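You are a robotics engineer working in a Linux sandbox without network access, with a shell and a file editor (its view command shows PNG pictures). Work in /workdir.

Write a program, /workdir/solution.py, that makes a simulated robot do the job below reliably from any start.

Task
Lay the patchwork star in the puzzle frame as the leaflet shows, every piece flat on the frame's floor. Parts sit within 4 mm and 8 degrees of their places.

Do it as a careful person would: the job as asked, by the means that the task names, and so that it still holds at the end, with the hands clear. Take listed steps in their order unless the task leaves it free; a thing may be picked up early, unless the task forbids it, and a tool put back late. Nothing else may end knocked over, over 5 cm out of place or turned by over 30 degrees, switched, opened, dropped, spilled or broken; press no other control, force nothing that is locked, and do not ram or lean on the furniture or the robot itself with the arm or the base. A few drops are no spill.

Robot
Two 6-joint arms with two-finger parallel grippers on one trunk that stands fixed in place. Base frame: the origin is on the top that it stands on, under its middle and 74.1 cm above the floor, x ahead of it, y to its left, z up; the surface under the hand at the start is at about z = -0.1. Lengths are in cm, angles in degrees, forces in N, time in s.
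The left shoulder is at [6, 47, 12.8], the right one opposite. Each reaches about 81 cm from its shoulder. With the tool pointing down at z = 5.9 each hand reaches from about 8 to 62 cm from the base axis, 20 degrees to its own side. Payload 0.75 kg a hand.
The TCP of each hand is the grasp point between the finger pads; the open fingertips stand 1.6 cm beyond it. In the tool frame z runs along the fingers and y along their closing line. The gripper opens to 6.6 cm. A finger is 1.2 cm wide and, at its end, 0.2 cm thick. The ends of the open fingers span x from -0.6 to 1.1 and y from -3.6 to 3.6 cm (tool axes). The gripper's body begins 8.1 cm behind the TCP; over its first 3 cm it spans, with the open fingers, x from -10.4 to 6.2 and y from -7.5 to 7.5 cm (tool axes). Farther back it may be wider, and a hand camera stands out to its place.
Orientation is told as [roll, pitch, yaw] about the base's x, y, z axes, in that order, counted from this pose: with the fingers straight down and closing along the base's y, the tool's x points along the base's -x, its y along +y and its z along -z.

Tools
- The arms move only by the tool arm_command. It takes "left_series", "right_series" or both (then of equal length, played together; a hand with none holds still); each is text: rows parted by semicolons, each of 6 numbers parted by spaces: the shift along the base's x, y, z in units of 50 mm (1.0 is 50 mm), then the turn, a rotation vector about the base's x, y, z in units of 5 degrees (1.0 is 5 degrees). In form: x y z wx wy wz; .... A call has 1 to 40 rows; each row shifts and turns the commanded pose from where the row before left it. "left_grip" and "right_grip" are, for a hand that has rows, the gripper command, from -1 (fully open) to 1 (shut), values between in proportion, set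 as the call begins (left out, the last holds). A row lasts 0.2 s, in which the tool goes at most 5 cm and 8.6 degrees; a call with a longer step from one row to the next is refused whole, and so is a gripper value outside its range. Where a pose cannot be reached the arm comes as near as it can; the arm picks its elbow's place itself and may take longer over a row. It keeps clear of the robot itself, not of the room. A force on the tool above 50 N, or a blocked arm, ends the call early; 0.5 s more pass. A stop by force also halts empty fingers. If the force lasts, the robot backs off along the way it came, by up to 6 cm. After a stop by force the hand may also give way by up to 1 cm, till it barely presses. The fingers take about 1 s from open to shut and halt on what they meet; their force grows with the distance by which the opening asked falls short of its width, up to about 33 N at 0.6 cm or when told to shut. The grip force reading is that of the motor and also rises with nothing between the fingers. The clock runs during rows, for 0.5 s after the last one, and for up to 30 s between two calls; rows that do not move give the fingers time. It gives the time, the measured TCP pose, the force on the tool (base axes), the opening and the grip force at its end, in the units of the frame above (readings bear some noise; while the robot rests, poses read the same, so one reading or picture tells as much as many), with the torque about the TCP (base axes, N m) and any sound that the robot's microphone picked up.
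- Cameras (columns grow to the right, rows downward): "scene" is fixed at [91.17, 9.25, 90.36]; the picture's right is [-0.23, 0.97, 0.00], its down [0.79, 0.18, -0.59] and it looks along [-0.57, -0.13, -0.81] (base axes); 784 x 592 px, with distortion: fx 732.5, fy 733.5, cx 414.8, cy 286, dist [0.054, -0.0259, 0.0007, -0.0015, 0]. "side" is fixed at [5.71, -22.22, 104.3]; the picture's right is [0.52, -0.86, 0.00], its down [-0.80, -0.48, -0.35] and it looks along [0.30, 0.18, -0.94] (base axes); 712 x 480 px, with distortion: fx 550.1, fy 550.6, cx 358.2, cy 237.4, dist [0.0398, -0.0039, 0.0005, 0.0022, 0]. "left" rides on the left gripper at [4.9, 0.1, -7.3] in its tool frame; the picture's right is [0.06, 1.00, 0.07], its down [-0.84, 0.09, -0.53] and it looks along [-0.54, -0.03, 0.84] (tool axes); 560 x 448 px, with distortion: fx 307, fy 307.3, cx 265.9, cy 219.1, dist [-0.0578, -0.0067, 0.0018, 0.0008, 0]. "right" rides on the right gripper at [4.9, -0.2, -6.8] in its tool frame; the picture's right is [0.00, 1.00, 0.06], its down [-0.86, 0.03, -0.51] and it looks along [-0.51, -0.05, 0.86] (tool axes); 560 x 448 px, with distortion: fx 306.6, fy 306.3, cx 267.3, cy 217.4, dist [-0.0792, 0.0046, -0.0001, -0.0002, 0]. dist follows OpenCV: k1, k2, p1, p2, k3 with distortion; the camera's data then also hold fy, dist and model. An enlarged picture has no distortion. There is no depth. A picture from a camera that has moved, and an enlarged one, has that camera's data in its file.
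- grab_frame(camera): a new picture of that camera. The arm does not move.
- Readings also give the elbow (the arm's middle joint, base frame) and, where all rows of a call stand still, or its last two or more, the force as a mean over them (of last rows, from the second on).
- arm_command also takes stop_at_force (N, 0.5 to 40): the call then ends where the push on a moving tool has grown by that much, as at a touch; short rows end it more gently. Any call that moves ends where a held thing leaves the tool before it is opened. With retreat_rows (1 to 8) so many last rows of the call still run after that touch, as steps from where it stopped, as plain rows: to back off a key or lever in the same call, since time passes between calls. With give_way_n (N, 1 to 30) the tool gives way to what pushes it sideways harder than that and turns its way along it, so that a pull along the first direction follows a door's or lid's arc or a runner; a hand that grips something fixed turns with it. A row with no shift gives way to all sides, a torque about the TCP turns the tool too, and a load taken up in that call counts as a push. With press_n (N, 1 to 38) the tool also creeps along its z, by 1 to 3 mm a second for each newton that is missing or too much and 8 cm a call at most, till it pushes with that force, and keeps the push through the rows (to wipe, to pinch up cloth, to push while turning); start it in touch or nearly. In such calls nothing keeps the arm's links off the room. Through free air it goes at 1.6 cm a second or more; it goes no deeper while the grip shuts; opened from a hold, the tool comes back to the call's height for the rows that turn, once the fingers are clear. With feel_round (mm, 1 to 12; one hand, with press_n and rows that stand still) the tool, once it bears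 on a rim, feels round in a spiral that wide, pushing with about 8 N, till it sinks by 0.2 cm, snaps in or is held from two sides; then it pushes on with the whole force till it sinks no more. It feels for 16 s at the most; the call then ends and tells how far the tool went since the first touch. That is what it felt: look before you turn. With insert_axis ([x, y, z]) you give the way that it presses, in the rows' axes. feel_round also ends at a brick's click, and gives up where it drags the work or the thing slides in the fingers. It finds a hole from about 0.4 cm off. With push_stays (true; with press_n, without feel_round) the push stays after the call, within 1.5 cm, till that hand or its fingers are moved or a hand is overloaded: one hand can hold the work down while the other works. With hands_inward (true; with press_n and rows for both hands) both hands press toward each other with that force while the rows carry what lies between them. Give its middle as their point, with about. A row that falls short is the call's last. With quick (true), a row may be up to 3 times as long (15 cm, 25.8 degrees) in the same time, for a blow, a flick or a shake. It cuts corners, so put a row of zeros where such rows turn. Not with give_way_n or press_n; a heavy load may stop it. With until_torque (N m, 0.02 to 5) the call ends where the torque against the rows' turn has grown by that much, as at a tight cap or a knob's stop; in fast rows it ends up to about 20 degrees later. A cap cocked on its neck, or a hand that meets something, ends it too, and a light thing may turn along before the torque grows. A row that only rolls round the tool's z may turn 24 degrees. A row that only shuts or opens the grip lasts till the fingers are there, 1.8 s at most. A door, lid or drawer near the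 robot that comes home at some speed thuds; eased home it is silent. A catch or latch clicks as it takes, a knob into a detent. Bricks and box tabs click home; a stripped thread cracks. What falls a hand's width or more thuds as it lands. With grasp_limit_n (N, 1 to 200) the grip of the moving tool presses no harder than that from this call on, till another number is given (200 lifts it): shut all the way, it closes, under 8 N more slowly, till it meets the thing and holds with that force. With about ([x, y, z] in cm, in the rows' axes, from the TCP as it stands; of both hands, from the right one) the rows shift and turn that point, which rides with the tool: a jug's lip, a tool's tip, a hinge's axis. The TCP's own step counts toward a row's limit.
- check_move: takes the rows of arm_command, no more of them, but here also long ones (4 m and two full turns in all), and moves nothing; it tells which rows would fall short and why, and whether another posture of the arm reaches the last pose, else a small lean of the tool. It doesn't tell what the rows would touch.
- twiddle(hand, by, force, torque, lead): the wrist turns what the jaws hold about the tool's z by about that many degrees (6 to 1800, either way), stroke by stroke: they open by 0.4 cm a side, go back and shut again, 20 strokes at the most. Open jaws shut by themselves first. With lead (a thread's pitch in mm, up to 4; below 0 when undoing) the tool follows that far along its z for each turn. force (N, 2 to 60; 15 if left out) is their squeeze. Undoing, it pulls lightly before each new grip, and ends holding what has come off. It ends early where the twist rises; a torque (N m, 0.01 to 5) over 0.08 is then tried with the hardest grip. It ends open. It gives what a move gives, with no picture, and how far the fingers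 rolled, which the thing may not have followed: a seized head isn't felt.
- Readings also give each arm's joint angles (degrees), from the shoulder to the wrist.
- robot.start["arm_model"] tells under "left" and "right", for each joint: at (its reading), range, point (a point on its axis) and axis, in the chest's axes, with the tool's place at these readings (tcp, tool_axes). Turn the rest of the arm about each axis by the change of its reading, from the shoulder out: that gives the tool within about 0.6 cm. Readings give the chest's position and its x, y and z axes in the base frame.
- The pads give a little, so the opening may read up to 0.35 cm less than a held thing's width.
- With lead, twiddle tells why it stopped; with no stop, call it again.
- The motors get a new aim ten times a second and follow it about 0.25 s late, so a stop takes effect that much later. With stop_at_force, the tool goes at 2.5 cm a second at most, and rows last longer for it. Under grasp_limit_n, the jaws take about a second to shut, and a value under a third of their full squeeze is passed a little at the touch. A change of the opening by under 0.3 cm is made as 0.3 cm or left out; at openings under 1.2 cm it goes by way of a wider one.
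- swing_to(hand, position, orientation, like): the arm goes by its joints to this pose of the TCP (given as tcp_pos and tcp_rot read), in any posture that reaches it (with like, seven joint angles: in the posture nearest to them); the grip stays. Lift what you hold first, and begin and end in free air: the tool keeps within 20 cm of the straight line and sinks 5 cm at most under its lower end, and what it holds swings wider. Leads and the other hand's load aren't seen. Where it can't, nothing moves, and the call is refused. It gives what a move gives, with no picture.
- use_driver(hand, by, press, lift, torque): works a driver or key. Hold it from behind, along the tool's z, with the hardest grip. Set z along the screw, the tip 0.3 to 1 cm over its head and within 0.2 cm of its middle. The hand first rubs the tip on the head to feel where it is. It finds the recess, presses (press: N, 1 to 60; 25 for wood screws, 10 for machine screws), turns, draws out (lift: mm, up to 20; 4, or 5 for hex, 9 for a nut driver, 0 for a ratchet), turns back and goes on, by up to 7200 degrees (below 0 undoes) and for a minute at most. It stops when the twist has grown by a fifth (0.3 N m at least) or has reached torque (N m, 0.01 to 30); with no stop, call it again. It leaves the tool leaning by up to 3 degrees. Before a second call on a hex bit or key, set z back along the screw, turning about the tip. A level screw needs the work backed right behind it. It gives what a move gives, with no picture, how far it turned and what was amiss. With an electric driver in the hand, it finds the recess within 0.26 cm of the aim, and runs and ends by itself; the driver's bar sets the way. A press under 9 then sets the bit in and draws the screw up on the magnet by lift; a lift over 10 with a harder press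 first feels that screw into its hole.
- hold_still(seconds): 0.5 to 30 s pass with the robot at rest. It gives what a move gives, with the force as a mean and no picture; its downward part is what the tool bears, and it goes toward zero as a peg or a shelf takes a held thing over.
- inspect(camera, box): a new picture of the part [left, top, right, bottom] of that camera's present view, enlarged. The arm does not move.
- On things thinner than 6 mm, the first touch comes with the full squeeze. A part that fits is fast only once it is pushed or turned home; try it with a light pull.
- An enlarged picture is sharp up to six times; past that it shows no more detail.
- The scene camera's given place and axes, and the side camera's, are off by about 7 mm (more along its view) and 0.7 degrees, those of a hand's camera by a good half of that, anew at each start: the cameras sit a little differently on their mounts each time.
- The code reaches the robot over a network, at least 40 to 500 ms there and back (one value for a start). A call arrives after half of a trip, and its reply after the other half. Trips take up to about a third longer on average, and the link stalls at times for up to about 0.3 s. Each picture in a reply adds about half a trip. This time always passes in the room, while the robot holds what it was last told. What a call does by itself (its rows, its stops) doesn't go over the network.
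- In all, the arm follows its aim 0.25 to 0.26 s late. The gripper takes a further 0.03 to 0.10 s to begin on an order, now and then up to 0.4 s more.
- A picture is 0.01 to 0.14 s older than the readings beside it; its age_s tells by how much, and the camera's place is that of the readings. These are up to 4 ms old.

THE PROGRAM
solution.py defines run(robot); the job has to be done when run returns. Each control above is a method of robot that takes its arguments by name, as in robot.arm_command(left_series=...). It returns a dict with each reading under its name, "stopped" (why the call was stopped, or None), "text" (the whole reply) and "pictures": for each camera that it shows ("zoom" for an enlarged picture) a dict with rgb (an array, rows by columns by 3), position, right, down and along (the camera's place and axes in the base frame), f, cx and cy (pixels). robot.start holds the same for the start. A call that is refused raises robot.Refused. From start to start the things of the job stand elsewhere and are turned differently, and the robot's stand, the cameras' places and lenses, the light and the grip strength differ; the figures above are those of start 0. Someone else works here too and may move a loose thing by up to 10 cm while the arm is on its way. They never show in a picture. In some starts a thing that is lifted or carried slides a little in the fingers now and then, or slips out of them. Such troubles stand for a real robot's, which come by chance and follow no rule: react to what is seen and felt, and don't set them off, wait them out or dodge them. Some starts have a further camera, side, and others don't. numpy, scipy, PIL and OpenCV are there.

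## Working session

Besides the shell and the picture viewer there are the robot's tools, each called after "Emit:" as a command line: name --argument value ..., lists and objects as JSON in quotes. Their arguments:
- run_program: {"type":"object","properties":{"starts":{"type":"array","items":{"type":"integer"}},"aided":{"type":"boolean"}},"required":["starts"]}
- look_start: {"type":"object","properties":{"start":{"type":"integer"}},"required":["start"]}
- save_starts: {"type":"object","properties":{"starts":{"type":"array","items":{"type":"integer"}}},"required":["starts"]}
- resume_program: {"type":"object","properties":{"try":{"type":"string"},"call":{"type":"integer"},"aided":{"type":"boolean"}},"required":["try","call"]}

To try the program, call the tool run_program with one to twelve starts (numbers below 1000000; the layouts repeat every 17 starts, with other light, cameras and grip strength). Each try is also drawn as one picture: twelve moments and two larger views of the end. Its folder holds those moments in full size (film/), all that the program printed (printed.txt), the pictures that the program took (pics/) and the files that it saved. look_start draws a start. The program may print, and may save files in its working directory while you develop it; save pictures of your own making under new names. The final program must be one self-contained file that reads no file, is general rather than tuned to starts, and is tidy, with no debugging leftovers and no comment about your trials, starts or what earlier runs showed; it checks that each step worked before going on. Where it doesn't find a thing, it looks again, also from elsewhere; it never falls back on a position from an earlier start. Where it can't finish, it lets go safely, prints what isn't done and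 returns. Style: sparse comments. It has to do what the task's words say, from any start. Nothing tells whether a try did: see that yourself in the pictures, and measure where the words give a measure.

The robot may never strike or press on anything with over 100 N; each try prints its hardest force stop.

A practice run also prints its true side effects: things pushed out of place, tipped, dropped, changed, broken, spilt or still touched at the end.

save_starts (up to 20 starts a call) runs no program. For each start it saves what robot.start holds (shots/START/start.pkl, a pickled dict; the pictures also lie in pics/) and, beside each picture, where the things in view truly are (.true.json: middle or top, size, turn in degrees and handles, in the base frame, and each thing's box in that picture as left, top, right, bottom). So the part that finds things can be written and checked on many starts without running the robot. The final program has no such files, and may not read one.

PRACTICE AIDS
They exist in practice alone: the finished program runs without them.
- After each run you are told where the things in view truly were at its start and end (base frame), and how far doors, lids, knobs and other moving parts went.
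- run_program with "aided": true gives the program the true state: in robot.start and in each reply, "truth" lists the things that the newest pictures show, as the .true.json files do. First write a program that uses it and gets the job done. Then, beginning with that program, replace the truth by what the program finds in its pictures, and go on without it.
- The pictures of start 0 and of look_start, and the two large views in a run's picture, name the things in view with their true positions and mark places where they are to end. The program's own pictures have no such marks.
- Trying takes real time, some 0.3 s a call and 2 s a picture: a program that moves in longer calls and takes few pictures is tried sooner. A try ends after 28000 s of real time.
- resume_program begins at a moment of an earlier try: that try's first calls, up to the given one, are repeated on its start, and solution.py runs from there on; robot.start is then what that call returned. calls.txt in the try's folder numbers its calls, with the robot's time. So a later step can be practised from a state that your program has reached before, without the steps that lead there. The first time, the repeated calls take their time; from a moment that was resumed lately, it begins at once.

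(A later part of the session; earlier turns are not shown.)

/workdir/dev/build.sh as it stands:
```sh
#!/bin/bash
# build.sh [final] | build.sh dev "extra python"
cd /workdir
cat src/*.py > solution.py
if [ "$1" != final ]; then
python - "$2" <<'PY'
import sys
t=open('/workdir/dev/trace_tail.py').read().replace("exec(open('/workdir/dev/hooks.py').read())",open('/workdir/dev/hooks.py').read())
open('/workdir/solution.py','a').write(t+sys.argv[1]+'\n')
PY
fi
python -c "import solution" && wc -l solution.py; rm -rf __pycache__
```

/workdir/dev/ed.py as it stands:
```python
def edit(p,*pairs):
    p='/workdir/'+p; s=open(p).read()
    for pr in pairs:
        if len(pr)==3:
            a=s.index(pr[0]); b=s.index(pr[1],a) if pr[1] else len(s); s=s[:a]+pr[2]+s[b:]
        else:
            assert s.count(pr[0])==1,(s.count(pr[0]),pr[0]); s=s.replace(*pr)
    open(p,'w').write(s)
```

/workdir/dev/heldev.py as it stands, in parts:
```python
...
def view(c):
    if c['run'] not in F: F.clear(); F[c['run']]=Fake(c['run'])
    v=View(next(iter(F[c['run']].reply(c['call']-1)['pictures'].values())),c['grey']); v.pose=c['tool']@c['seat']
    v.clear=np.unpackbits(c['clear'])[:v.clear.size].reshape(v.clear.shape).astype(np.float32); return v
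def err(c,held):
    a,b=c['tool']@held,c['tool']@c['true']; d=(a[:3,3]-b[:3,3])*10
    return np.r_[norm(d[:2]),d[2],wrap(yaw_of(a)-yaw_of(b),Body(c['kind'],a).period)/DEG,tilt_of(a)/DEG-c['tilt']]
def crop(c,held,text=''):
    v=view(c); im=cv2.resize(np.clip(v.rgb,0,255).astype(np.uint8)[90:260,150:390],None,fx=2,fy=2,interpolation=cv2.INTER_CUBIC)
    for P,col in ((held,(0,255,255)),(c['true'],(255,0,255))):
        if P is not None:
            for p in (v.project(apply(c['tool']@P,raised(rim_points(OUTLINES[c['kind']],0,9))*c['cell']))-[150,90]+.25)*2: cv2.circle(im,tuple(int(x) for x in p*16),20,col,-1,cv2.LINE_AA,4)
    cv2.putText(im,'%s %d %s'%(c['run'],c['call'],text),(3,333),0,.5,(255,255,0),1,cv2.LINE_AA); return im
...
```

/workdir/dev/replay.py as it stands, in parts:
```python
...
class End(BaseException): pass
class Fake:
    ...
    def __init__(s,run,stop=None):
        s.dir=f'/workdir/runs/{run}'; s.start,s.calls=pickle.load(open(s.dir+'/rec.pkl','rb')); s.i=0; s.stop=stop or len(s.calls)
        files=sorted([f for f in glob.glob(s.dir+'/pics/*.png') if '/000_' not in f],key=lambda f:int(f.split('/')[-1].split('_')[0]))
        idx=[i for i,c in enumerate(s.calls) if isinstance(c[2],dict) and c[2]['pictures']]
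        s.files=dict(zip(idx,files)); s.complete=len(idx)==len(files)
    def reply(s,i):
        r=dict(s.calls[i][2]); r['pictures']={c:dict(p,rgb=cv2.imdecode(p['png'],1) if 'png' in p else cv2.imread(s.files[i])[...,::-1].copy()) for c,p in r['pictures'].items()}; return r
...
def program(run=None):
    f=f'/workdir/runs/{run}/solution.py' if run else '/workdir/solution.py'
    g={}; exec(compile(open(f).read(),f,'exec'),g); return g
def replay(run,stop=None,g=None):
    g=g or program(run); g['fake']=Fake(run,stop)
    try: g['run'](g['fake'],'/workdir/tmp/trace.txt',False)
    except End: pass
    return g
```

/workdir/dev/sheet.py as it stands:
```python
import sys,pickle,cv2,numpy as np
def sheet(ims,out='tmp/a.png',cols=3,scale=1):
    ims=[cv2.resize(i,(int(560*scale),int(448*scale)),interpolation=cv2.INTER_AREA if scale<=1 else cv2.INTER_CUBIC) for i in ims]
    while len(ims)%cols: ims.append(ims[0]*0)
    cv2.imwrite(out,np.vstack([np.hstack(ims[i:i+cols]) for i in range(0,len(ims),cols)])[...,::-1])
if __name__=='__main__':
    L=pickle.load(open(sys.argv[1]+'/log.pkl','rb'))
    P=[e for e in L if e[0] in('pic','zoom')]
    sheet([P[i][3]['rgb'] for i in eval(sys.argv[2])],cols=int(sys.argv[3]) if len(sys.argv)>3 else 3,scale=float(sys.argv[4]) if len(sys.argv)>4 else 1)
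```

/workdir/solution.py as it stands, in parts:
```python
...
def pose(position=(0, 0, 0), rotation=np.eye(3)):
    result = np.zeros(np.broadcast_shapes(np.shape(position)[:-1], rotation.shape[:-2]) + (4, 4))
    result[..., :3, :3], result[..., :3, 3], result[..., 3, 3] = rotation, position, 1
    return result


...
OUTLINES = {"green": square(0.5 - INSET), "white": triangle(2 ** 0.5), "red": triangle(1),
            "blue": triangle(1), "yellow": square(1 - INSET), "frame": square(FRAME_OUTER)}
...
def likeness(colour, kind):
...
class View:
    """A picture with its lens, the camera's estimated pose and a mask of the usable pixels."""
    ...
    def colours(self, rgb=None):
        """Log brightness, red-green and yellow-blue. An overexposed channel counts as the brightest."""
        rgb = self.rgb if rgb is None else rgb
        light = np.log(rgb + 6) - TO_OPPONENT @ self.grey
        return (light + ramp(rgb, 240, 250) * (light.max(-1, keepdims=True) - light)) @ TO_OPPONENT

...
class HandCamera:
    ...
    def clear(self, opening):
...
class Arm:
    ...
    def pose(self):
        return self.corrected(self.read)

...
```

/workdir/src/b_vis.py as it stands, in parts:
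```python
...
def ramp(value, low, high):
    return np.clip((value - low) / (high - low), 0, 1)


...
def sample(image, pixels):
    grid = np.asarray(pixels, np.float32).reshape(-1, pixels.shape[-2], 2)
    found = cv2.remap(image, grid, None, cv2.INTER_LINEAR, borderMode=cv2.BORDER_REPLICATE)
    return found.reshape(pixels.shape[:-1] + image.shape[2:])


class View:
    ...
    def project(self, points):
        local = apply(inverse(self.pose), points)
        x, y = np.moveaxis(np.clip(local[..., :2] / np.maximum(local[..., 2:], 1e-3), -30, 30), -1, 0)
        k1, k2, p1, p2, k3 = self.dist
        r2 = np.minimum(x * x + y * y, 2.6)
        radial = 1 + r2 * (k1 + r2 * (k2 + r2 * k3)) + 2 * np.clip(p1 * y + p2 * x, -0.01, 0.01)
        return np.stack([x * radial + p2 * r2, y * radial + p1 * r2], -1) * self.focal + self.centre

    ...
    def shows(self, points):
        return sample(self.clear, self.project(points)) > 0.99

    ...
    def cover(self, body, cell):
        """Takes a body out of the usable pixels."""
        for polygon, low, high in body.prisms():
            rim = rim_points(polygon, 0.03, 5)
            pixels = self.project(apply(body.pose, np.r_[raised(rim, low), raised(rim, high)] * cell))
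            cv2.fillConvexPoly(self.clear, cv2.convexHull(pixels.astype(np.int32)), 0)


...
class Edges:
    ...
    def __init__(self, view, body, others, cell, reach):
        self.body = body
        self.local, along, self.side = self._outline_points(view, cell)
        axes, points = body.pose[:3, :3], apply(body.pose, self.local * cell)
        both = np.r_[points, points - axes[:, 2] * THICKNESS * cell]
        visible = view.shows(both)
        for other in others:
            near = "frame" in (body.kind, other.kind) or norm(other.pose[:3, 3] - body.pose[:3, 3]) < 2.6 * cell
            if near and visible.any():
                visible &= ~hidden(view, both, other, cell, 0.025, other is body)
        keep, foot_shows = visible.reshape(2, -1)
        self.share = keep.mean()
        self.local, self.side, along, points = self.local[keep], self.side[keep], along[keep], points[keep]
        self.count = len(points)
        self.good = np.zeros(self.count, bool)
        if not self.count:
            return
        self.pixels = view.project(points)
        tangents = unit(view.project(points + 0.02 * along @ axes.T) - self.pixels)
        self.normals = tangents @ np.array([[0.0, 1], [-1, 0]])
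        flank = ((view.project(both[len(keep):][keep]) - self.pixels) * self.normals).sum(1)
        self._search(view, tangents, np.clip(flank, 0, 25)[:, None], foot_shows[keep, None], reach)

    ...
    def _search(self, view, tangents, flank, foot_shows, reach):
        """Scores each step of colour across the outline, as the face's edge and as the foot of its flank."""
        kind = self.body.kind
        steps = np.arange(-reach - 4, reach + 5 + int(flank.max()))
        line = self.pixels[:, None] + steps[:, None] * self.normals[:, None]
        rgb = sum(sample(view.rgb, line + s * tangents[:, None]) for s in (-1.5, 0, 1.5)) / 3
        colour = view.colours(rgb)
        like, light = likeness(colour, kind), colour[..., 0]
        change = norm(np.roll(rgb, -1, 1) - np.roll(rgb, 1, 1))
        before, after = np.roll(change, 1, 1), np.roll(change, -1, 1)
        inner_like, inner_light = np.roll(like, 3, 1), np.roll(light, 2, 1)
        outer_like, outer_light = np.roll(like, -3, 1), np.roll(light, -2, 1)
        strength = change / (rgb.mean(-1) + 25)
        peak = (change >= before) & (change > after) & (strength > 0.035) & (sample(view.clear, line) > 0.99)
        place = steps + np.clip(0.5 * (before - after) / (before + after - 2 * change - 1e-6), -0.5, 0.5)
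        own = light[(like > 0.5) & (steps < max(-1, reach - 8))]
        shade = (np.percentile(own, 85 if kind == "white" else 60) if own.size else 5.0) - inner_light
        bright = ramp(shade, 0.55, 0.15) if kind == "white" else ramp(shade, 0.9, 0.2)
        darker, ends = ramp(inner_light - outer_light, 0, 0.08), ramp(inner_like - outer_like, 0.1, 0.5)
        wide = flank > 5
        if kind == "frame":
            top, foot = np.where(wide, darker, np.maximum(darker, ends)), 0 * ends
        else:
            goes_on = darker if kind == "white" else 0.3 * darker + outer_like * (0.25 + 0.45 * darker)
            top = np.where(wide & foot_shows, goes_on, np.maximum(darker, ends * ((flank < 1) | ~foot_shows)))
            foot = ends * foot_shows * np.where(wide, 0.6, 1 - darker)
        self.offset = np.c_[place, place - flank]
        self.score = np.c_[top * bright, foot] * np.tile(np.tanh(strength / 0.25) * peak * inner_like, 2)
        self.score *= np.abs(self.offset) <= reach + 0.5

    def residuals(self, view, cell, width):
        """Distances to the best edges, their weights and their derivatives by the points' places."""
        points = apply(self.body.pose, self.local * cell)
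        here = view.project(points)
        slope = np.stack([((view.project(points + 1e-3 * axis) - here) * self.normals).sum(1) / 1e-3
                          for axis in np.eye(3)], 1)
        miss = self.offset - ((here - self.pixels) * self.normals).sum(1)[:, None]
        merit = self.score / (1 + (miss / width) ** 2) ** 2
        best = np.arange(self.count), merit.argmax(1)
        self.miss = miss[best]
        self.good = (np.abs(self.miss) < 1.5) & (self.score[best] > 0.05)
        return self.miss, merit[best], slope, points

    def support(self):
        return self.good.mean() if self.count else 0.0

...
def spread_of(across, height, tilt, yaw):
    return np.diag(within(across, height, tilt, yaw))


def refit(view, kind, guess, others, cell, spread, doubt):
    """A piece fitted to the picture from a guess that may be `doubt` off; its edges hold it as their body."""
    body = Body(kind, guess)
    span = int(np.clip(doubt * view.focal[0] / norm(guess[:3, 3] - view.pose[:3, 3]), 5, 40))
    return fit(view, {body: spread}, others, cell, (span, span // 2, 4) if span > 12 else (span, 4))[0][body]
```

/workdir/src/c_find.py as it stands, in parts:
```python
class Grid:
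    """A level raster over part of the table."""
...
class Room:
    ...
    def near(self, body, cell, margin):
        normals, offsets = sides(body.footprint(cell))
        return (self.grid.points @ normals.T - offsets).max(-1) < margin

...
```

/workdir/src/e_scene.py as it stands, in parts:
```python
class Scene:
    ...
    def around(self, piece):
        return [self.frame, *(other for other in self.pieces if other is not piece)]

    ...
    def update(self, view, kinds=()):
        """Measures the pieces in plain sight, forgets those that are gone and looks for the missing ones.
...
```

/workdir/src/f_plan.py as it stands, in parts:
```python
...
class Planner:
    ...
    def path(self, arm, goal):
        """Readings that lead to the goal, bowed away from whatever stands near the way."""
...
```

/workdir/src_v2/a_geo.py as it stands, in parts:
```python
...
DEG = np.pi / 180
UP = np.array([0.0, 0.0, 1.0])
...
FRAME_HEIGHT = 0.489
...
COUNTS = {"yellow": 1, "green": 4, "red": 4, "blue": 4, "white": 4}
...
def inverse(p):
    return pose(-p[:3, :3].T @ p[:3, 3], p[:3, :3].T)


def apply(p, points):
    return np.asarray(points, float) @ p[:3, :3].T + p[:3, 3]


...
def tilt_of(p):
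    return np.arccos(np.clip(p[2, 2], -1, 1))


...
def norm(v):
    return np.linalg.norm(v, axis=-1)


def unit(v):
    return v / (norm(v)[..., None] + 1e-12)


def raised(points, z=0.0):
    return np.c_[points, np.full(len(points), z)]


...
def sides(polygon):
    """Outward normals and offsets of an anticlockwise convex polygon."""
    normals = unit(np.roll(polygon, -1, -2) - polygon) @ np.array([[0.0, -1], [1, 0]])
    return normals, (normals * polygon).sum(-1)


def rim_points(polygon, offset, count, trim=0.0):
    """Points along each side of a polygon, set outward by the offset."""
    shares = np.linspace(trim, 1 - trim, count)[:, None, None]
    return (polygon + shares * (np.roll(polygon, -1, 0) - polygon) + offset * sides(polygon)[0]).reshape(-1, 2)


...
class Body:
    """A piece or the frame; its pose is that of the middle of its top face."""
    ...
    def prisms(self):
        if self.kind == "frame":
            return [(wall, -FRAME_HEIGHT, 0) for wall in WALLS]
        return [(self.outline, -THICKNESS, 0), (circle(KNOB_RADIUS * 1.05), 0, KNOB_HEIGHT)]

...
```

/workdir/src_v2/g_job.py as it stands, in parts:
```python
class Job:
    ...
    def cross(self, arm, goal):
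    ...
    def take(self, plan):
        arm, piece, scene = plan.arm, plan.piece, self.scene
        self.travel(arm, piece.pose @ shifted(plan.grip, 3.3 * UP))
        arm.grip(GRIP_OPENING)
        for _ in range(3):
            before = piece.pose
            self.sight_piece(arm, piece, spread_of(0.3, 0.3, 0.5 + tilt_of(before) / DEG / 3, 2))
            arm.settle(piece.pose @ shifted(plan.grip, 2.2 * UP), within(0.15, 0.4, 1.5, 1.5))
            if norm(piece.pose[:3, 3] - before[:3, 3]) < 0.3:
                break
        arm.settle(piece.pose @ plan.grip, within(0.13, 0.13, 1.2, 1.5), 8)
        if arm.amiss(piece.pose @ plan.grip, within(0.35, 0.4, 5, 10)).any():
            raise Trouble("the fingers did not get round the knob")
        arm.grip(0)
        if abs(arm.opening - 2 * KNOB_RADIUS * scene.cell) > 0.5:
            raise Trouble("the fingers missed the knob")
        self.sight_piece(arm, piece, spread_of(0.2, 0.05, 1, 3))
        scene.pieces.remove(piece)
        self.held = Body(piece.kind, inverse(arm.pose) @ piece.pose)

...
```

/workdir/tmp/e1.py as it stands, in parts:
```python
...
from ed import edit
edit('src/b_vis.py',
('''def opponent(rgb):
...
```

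View /workdir/tmp/a.png

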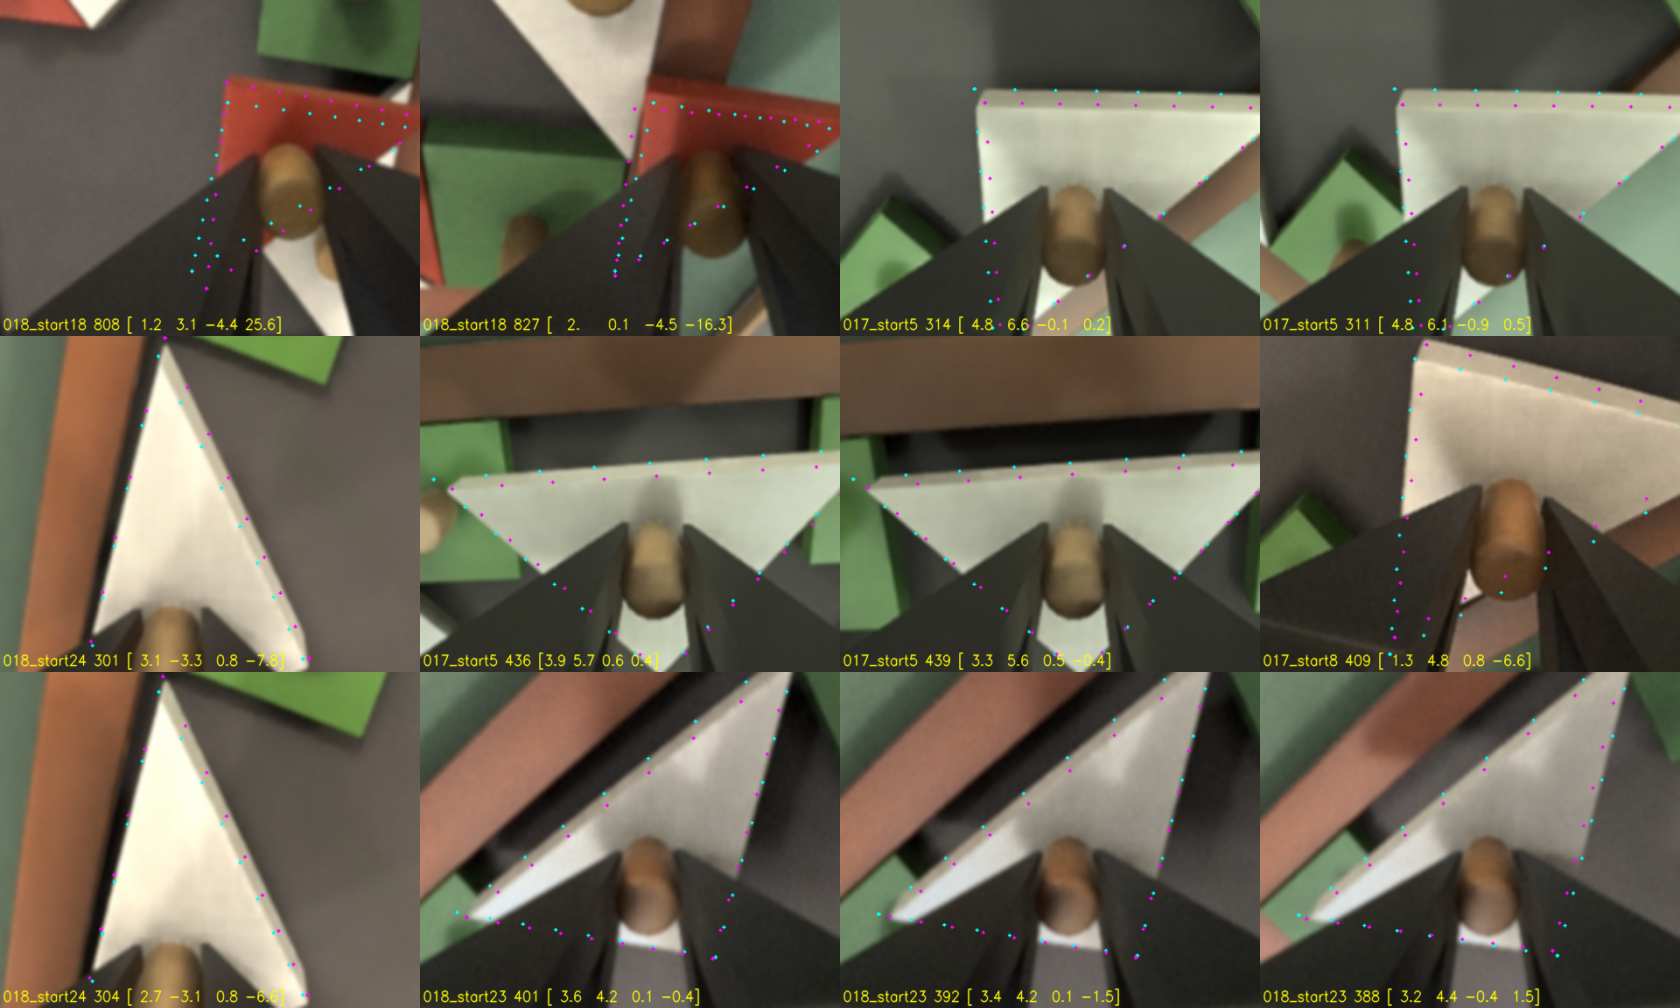

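```bash
cd /workdir && cat > tmp/e2.py <<'EOF'
import sys; sys.path.insert(0,'dev')
from ed import edit
edit('src/b_vis.py',
('''        change = norm(np.roll(rgb''','''        self.offset = np.c_''','''        own = light[(like > 0.5) & (steps < max(-1, reach - 8))]
        shade = (np.percentile(own, 85 if kind == "white" else 60) if own.size else 5.0) - light
        if kind == "white":
            like *= ramp(shade, 1.0, 0.6)
        change = norm(np.roll(rgb, -1, 1) - np.roll(rgb, 1, 1))
        before, after = np.roll(change, 1, 1), np.roll(change, -1, 1)
        strength = change / (rgb.mean(-1) + 25)
        peak = (change >= before) & (change > after) & (strength > 0.035) & (sample(view.clear, line) > 0.99)
        place = steps + np.clip(0.5 * (before - after) / (before + after - 2 * change - 1e-6), -0.5, 0.5)
        inner_like, outer_like = np.roll(like, 3, 1), np.roll(like, -3, 1)
        bright = ramp(np.roll(shade, 2, 1), *((0.55, 0.15) if kind == "white" else (0.9, 0.2)))
        darker = ramp(np.roll(light, 2, 1) - np.roll(light, -2, 1), 0, 0.08)
        ends, wide = ramp(inner_like - outer_like, 0.1, 0.5), flank > 5
        if kind == "frame":
            top, foot = np.where(wide, darker, np.maximum(darker, ends)), 0 * ends
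        else:
            at_foot = np.minimum(np.arange(len(steps)) + np.rint(flank).astype(int), len(steps) - 4)
            backed = np.take_along_axis(ndimage.maximum_filter1d(peak, 5), at_foot, 1)
            goes_on = (0.3 * darker + outer_like * (0.25 * (kind != "white") + 0.45 * darker)) * (0.5 + 0.5 * backed)
            top = np.where(wide & foot_shows, goes_on, np.maximum(darker, ends * ((flank < 1) | ~foot_shows)))
            foot = ends * foot_shows * np.where(wide, 0.6, 1 - darker)
'''),
('''        self.good = np.zeros(self.count, bool)
''','''        self.good, self.merit = np.zeros(self.count, bool), 0.0
'''),
('''        self.miss = miss[best]
        self.good = (np.abs(self.miss) < 1.5) & (self.score[best] > 0.05)
        return self.miss, merit[best], slope, points
''','''        self.good = (np.abs(miss[best]) < 1.5) & (self.score[best] > 0.04)
        self.merit = ramp(merit[best], 0, 0.4).mean()
        return miss[best], merit[best], slope, points
'''))
EOF
python tmp/e2.py && dev/build.sh dev && cd dev && cat > heldtry.py <<'EOF'
from heldev import *
def slides(held,k):
    into=held[:3,:3].T
    return np.c_[np.r_[into*[0.05,0.02,0.03]*[k,1,k],np.zeros((3,3))],np.r_[np.cross(UP*1.1,np.c_[into[:,:2],UP].T).T,np.c_[into[:,:2],UP]]*np.radians([0.3,0.6*k,1.5*k])]
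def variants(v,c,held):
    g=c['tool']@held; k=c['kind']; cell=c['cell']
    return [refit(v,k,g,[],cell,s,d) for s,d in ((spread_of(0.05,0.03,0.5,1),0.2),(slides(held,1),0.25),(slides(held,2.5),0.5),(slides(held,5),0.9),(spread_of(0.1,0.06,2,3),0.5),(spread_of(0.2,0.2,5,8),0.9))]
RULES={'tight':([0],[0]),'s1':([1],[0]),'s2':([2],[0]),'s123':([1,2,3],[0,0.05,0.12]),'s13':([1,3],[0,0.1]),'plain3':([0,4,5],[0,0.05,0.12]),'plain2':([0,4],[0,0.05])}
E={k:[] for k in RULES}; T=[]; H=[]
for c in C:
    if c['first']: held=c['held']; continue
    if c['true'] is None: continue
    V=variants(view(c),c,held); T.append(c)
    for k,(ids,pen) in RULES.items():
        e=V[ids[np.argmax([V[i].merit-p for i,p in zip(ids,pen)])]]; h=inverse(c['tool'])@e.body.pose
        E[k].append(np.r_[err(c,h),e.support(),e.merit])
        if k=='plain3': H.append(h)
np.set_printoptions(precision=2)
for k in E:
    e=E[k]=np.array(E[k]); print(k,'rms',np.sqrt((e[:,:4]**2).mean(0)),'p99',np.percentile(np.abs(e[:,:4]),99,0),'sup',np.percentile(e[:,4],[0,1,5]),'merit',np.percentile(e[:,5],[0,1,5,50]))
np.set_printoptions(precision=1)
e=E['plain3']; bad=np.argsort(-norm(e[:,:4]/[1,1.5,1.5,2]))[:12]
sheet([crop(T[i],H[i],str(e[i,:5])) for i in bad],'../tmp/a.png',cols=4,scale=0.75)
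EOF
rm -f ../tmp/a.png; time python heldtry.py
```

```text
1619 solution.py
tight rms [1.07 1.39 0.61 1.07] p99 [2.78 6.3  1.61 3.29] sup [0.24 0.63 0.81] merit [0.26 0.6  0.77 0.98]
s1 rms [1.06 1.38 0.57 1.06] p99 [2.72 6.3  1.47 3.31] sup [0.23 0.66 0.78] merit [0.26 0.63 0.78 0.98]
s2 rms [0.99 1.43 0.69 1.03] p99 [2.6  6.03 2.71 3.32] sup [0.53 0.69 0.8 ] merit [0.44 0.66 0.79 0.98]
s123 rms [0.95 1.3  0.68 1.06] p99 [2.36 3.64 1.59 3.35] sup [0.6  0.72 0.84] merit [0.56 0.67 0.81 0.98]
s13 rms [0.95 1.29 0.68 1.04] p99 [2.47 3.68 1.78 3.23] sup [0.6  0.72 0.82] merit [0.56 0.67 0.8  0.98]
plain3 rms [0.96 1.29 0.67 1.15] p99 [2.2  4.46 2.54 4.95] sup [0.66 0.82 0.9 ] merit [0.61 0.77 0.86 0.98]
plain2 rms [0.99 1.35 0.69 1.13] p99 [2.59 5.21 2.03 5.01] sup [0.48 0.73 0.89] merit [0.42 0.71 0.83 0.98]
real	0m49.527s
user	0m48.697s
sys	0m0.435s
```

View /workdir/tmp/a.png

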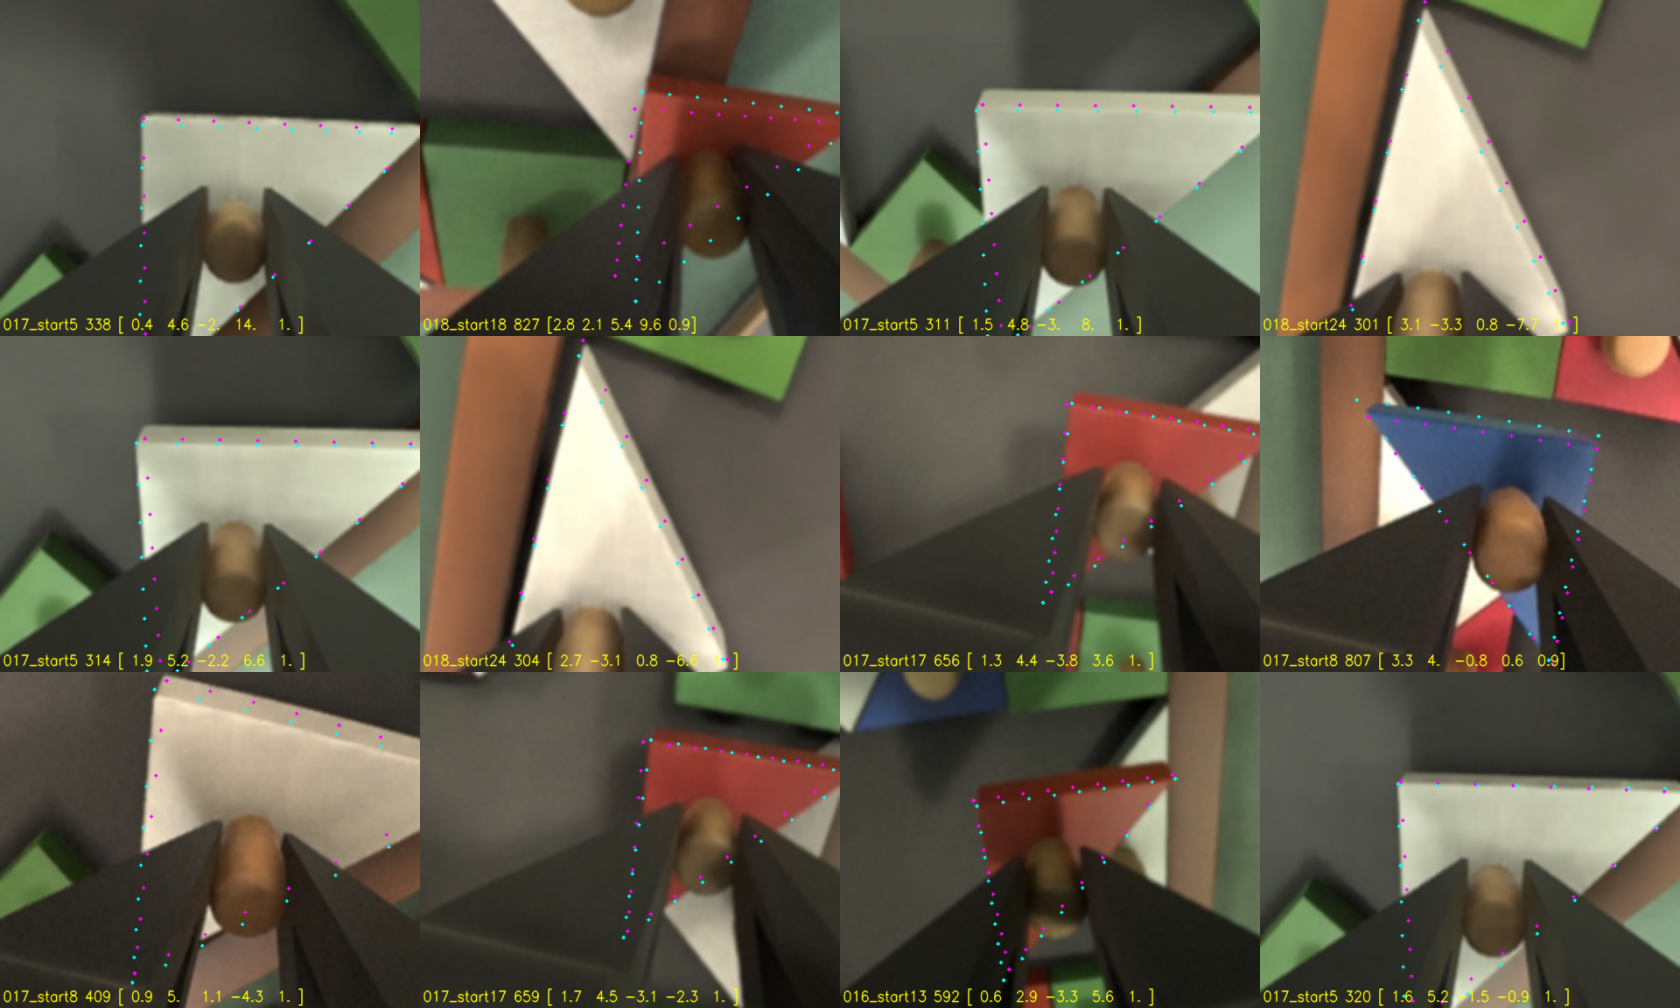

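```bash
cd /workdir/dev && cat > takecases.py <<'EOF'
"""collects the views that lead up to each take, and those of each search"""
import sys,glob
from replay import *
for run in sys.argv[1:]:
    g=program(run); C=[]; Q=[]; J=g['Job']; S=g['Scene']; hook=g['_hook']; st={'chain':[],'m':{}}
    oldlook=g['Arm'].look
    def look(s):
        v=oldlook(s); st['v']=v; v.call=g['fake'].i; return v
    g['Arm'].look=look
    def snap(sc,v,piece): return dict(call=getattr(v,'call',g['fake'].i),pose=v.pose,grey=v.grey,clear=np.packbits(v.clear>0.5),cell=sc.cell,others=[(b.kind,b.pose) for b in sc.around(piece)],guess=piece and piece.pose)
    hook(S,'measure',before=lambda s,v,p:st['m'].__setitem__(p,snap(s,v,p)))
    hook(J,'sight_piece',after=lambda s,m,r,arm,p,spread:st['chain'].append(dict(snap(s.scene,st['v'],p),spread=spread)))
    hook(J,'take',before=lambda s,p:st.update(chain=[st['m'].get(p.piece)]),after=lambda s,m,r,p:C.append(dict(run=run,call=g['fake'].i,kind=p.piece.kind,chain=st['chain'],tool=p.arm.pose,held=s.held.pose)))
    hook(J,'search',before=lambda s,k:Q.append(dict(run=run,call=g['fake'].i,kind=k,place=s.scene.lost_at.get(k),views=[])))
    def upd(s,m,r,v,*a):
        if Q and len(Q[-1]['views'])<5 and g['fake'].i<Q[-1]['call']+16: Q[-1]['views'].append(dict(snap(s,v,None),truth=g['_G']['rec'].truth))
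        if len(Q)>2 and Q[-1]['kind']==Q[-3]['kind'] and len(Q[-3]['views'])==5: raise End()
    hook(S,'update',after=upd)
    replay(run,None,g); pickle.dump((C,Q),open(f'/workdir/tmp/take_{run}.pkl','wb'))
EOF
A=$(ls ../runs | grep -E '^01[678]' | sort -r | awk 'NR%2'); B=$(ls ../runs | grep -E '^01[678]' | sort -r | awk 'NR%2==0'); (nohup python takecases.py $A >/dev/null 2>../tmp/h1.err &) ; (nohup python takecases.py $B > /dev/null 2>../tmp/h2.err &) ; sleep 240; ls ../tmp/take_*; cat ../tmp/h?.err | tail -5
```

```text
../tmp/take_017_start6.pkl
../tmp/take_017_start7.pkl
../tmp/take_017_start8.pkl
../tmp/take_017_start9.pkl
../tmp/take_018_start18.pkl
../tmp/take_018_start19.pkl
../tmp/take_018_start20.pkl
../tmp/take_018_start21.pkl
../tmp/take_018_start22.pkl
../tmp/take_018_start23.pkl
../tmp/take_018_start24.pkl
../tmp/take_018_start25.pkl
```

```bash
cd /workdir/dev && cat > loc0.py <<'EOF'
import sys,glob
from replay import *
sys.path.insert(0,'/workdir'); sys.dont_write_bytecode=True
from solution import *
from solution import _KIND
from sheet import sheet
np.set_printoptions(precision=1,suppress=True,linewidth=200)
F={}
def view(run,c):
    if run not in F: F.clear(); F[run]=Fake(run)
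    v=View(next(iter(F[run].reply(c['call']-1)['pictures'].values())),c['grey']); v.pose=c['pose']
    v.clear=np.unpackbits(c['clear'])[:v.clear.size].reshape(v.clear.shape).astype(np.float32); return v
EOF
cat > loc1.py <<'EOF'
from loc0 import *
Q=[q for f in sorted(glob.glob('/workdir/tmp/take_018*.pkl')) for q in pickle.load(open(f,'rb'))[1]]
Q=[q for i,q in enumerate(Q) if not i or (q['kind'],q['run'])!=(Q[i-1]['kind'],Q[i-1]['run']) or len(Q[i-1]['views'])<5]
print([(q['run'][-2:],q['call'],q['kind'],len(q['views'])) for q in Q])
ims=[]
for q in Q:
    c=q['views'][-1]; v=view(q['run'],c); col=v.colours(); kind=q['kind']; cell=c['cell']
    idx=np.clip(((col-[2,-1,-1])/[0.1,0.03,0.03]).astype(int),0,69); k=np.ravel_multi_index(np.moveaxis(idx,-1,0),(70,)*3)
    h=ndimage.uniform_filter(np.bincount(k.ravel(),v.clear.ravel(),70**3).reshape(70,70,70),3)*27
    area=(cell*v.focal[0]/norm(v.pose[:3,3]-q['place']))**2*norm(OUTLINES[kind]).max()**2*2
    w=likeness(col,kind)*ramp(h.ravel()[k]/area,1.5,0.7)*v.clear
    ims+=[v.rgb.astype(np.uint8)[:300],np.dstack([w*255,w*255,likeness(col,kind)*128+w*127]).astype(np.uint8)[:300]]
sheet(ims,'../tmp/a.png',cols=6,scale=0.55)
EOF
rm -f ../tmp/a.png; python loc1.py
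```

```text
[('18', 81, 'green', 2), ('18', 714, 'red', 2), ('18', 895, 'red', 5), ('19', 140, 'green', 5), ('20', 80, 'green', 5), ('21', 79, 'green', 2), ('21', 246, 'white', 2), ('21', 432, 'red', 5), ('22', 402, 'red', 5), ('22', 488, 'red', 1), ('23', 502, 'red', 5), ('24', 81, 'green', 2), ('24', 283, 'white', 2), ('24', 585, 'blue', 5), ('25', 81, 'green', 5)]
```

View /workdir/tmp/a.png

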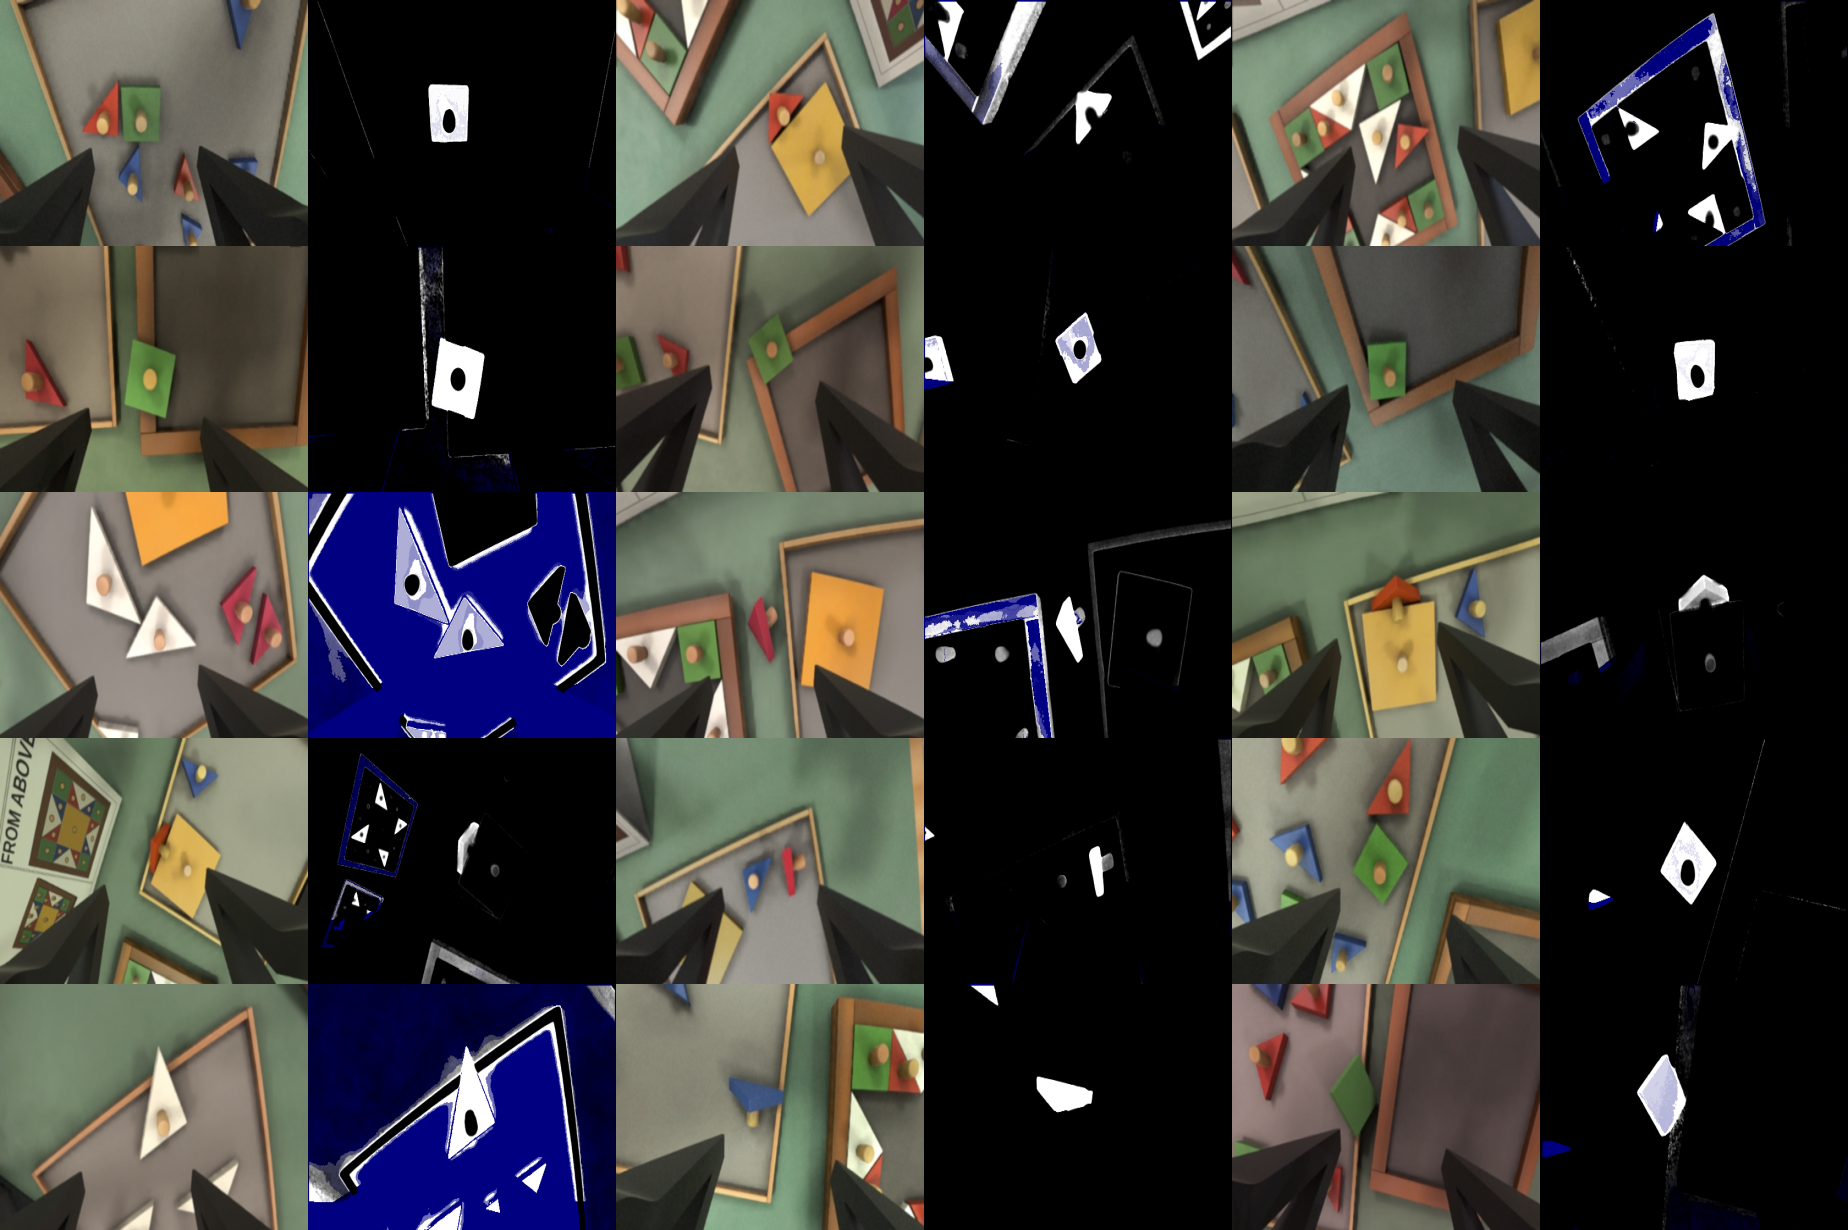

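```bash
cd /workdir/dev && cat > locnew.py <<'EOF'
from loc0 import *
def ray_depths(eye, rays, kind, places, cell):
    """For each place and each prism of a body, how far along each ray it lies; infinite if the ray passes by."""
    depths = []
    for polygon, low, high in Body(kind, None).prisms():
        normals, offsets = sides(polygon)
        normals = np.vstack([raised(normals), UP, -UP]) @ np.swapaxes(places[..., :3, :3], -1, -2)
        room = np.r_[offsets, high, -low] * cell - (normals * (eye - places[..., None, :3, 3])).sum(-1)
        rate = (normals / room[..., None]).astype(np.float32) @ rays.T.astype(np.float32)
        enter, leave = np.where(room[..., None] < 0, rate, np.inf).min(-2), np.where(room[..., None] < 0, 0, rate).max(-2)
        depths.append(np.where(enter > leave, 1 / np.maximum(enter, 1e-9), np.inf))
    return np.array(depths)

def stray_colours(view,kind,tint,others,cell):
    colour=view.colours(); free=copy(view); free.clear=view.clear.copy()
    for other in others:
        if other.kind==kind: free.cover(other,cell)
    face=likeness(colour,kind)*ramp(norm(colour[...,1:]-tint),0.27,0.15)
    if kind=='white':
        face*=ramp(colour[...,0]-np.percentile(colour[face*free.clear>0.5,0],70),0.03,0.18)
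    return np.dstack([(face-0.4)*free.clear,(likeness(colour,'knob')*(1-face)-0.5)*view.clear]).astype(np.float32)

def locate(views,kind,tint,near,others,cell,floor):
    rng=np.random.default_rng(0); radius=norm(OUTLINES[kind]).max()*cell
    maps=[stray_colours(v,kind,tint,others,cell) for v in views]
    spots=np.vstack([raised(Grid(near[:2]-11,near[:2]+11,0.5).points.reshape(-1,2),floor+z) for z in (1.5,3.5)])
    votes=sum(np.sqrt(sample(cv2.GaussianBlur(np.maximum(m[...,0],0),(0,0),0.25*radius*v.focal[0]/norm(v.pose[:3,3]-near)),v.project(spots)).clip(0))*v.shows(spots) for v,m in zip(views,maps))
    centre=spots[votes.argmax()]; bundles=[]
    for v,m in zip(views,maps):
        eye=v.pose[:3,3]; disc=Grid((-1,-1),(1,1),0.065).points; disc=disc[norm(disc)<1]
        points=centre+raised(disc*(radius+1.3))@v.pose[:3,:3].T; rays=unit(points-eye)
        known=np.min([ray_depths(eye,rays,o.kind,o.pose,cell).min(0) for o in others],0)
        bundles.append((eye,rays,sample(m,v.project(points)),np.minimum(known,(floor-eye[2])/rays[:,2])+0.5))
    def score(places):
        total=0
        for eye,rays,weights,known in bundles:
            plate,knob=ray_depths(eye,rays,kind,places,cell)
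            total=total+(plate<np.minimum(knob,known))@weights[:,0]+(knob<np.minimum(plate,known))@weights[:,1]
        return total
    places=pose(centre+rng.normal(0,0.15*radius,(1200,3)),Rotation.random(1200,random_state=0).as_matrix())
    scores=np.concatenate([score(part) for part in np.split(places,12)])
    for keep,size in zip(np.geomspace(40,3,40).astype(int),np.geomspace(0.25,0.025,40)):
        places=places[np.argsort(-scores)[:keep],None]
        steps=rng.normal(0,size,(keep*12,6))*(rng.random((keep*12,6))<0.5); steps[::12]=0
        places=places@pose(steps[:,:3]*0.6*radius,Rotation.from_rotvec(steps[:,3:]).as_matrix()).reshape(keep,12,4,4)
        scores=score(places); places,scores=places[np.arange(keep),scores.argmax(1)],scores.max(1)
    return places[scores.argmax()],scores.max()/sum(np.maximum(b[2][:,0],0).sum() for b in bundles),scores.max()/len(views)/len(disc)
def draw(v,kind,P,cell,text=''):
    c=v.project(P[None,:3,3])[0]; r=int(1.25*(norm(OUTLINES[kind]).max()*cell+.5)*v.focal[0]/norm(v.pose[:3,3]-P[:3,3])); k=100/r
    im=cv2.warpAffine(v.rgb.clip(0,255).astype(np.uint8),np.array([[k,0,100-k*c[0]],[0,k,100-k*c[1]]]),(200,200))
    for poly,lo,hi in Body(kind,P).prisms():
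        for z,col in ((lo,(255,0,255)),(hi,(0,255,255))):
            cv2.polylines(im,[(((v.project(apply(P,raised(poly,z)*cell))-c)*k+100)*16).astype(np.int32)],True,col,1,cv2.LINE_AA,4)
    cv2.putText(im,text,(2,195),0,.45,(255,255,0),1,cv2.LINE_AA); return im
if __name__=='__main__':
    import time
    ims=[]
    for f in sorted(glob.glob('/workdir/tmp/take_018*.pkl')):
        C,Q=pickle.load(open(f,'rb'))
        for i,q in enumerate(Q):
            if len(q['views'])<2 or i and q['kind']==Q[i-1]['kind'] and len(Q[i-1]['views'])==5: continue
            kind=q['kind']; t=[c for c in C if c['kind']==kind][0]['chain'][0]; v=view(q['run'],t); cell=t['cell']
            tint=np.median(v.colours(sample(v.rgb,v.project(apply(t['guess'],raised(rim_points(OUTLINES[kind]*.6,0,8))*cell)))),0)[1:]
            V=[view(q['run'],c) for c in q['views'][:4]]; O=[Body(*o) for o in q['views'][0]['others']]
            if sum(o.kind==kind for o in O)==COUNTS[kind]: O.remove([o for o in O if o.kind==kind][-1])
            t0=time.time(); P,s,s2=locate(V,kind,tint,q['place'],O,cell,O[0].pose[2,3]-FRAME_HEIGHT*cell)
            print(q['run'],q['call'],kind,len(V),P[:3,3],'tilt %.0f score %.2f %.3f time %.1f'%(tilt_of(P)/DEG,s,s2,time.time()-t0))
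            ims+=[draw(v,kind,P,cell,'%s %.0f'%(q['run'][-2:],tilt_of(P)/DEG)) for v in (V*2)[:4]]
    sheet(ims,'../tmp/a.png',cols=8,scale=1)
EOF
cat sheet.py; rm -f ../tmp/a.png; python locnew.py
```

```text
import sys,pickle,cv2,numpy as np
def sheet(ims,out='tmp/a.png',cols=3,scale=1):
    ims=[cv2.resize(i,(int(560*scale),int(448*scale)),interpolation=cv2.INTER_AREA if scale<=1 else cv2.INTER_CUBIC) for i in ims]
    while len(ims)%cols: ims.append(ims[0]*0)
    cv2.imwrite(out,np.vstack([np.hstack(ims[i:i+cols]) for i in range(0,len(ims),cols)])[...,::-1])
if __name__=='__main__':
    L=pickle.load(open(sys.argv[1]+'/log.pkl','rb'))
    P=[e for e in L if e[0] in('pic','zoom')]
    sheet([P[i][3]['rgb'] for i in eval(sys.argv[2])],cols=int(sys.argv[3]) if len(sys.argv)>3 else 3,scale=float(sys.argv[4]) if len(sys.argv)>4 else 1)
018_start18 81 green 2 [27.7 29.5  1.2] tilt 1 score 1.05 0.175 time 0.8
018_start18 714 red 2 [ 45.1 -15.    1.7] tilt 62 score 0.78 0.025 time 0.7
018_start18 895 red 4 [42.  -2.1  1.7] tilt 161 score 0.52 0.054 time 1.4Traceback (most recent call last):
  File "/workdir/dev/locnew.py", line 62, in <module>
    kind=q['kind']; t=[c for c in C if c['kind']==kind][0]['chain'][0]; v=view(q['run'],t); cell=t['cell']
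                                                                          ~~~~^^^^^^^^^^^^
  File "/workdir/dev/loc0.py", line 11, in view
    v=View(next(iter(F[run].reply(c['call']-1)['pictures'].values())),c['grey']); v.pose=c['pose']
                                  ~^^^^^^^^
TypeError: 'NoneType' object is not subscriptable
```

```bash
cd /workdir/dev && sed -i "s/    ims=\[cv2.resize/    if scale: ims=[cv2.resize/" sheet.py && sed -i "s/if c\['kind'\]==kind\]\[0\]/if c['kind']==kind and c['chain'][0]][0]/; s/cols=8,scale=1/cols=8,scale=0/" locnew.py; rm -f ../tmp/a.png; python locnew.py
```

```text
018_start18 81 green 2 [27.7 29.5  1.2] tilt 1 score 1.05 0.175 time 0.8
018_start18 714 red 2 [ 45.1 -15.    1.7] tilt 62 score 0.78 0.025 time 0.7
018_start18 895 red 4 [42.  -2.1  1.7] tilt 161 score 0.52 0.054 time 1.2
018_start19 140 green 4 [26.5  7.9  3.1] tilt 171 score 0.91 0.204 time 1.5
018_start20 80 green 4 [31.9 11.9  3.1] tilt 1 score 1.03 0.176 time 1.4
018_start21 79 green 2 [30.3  6.7  2.6] tilt 9 score 1.03 0.202 time 0.6
018_start21 246 white 2 [ 38.5 -31.4   1.1] tilt 1 score 1.04 0.099 time 0.6
018_start21 432 red 4 [ 45.5 -13.4   0.9] tilt 112 score 1.18 0.069 time 1.3
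018_start22 402 red 4 [ 43.4 -38.3   2.2] tilt 90 score 1.72 0.031 time 1.3
018_start23 502 red 4 [ 41.1 -46.9   0.9] tilt 92 score 1.39 0.043 time 1.3
018_start24 81 green 2 [35.  27.6  0.8] tilt 1 score 1.05 0.175 time 0.7
018_start24 283 white 2 [ 24.1 -18.    1. ] tilt 9 score 1.03 0.097 time 0.7
018_start24 585 blue 4 [26.3 26.3  0.7] tilt 115 score 1.09 0.081 time 1.3
018_start25 81 green 4 [35.  23.5  2.7] tilt 141 score 0.98 0.225 time 1.4
```

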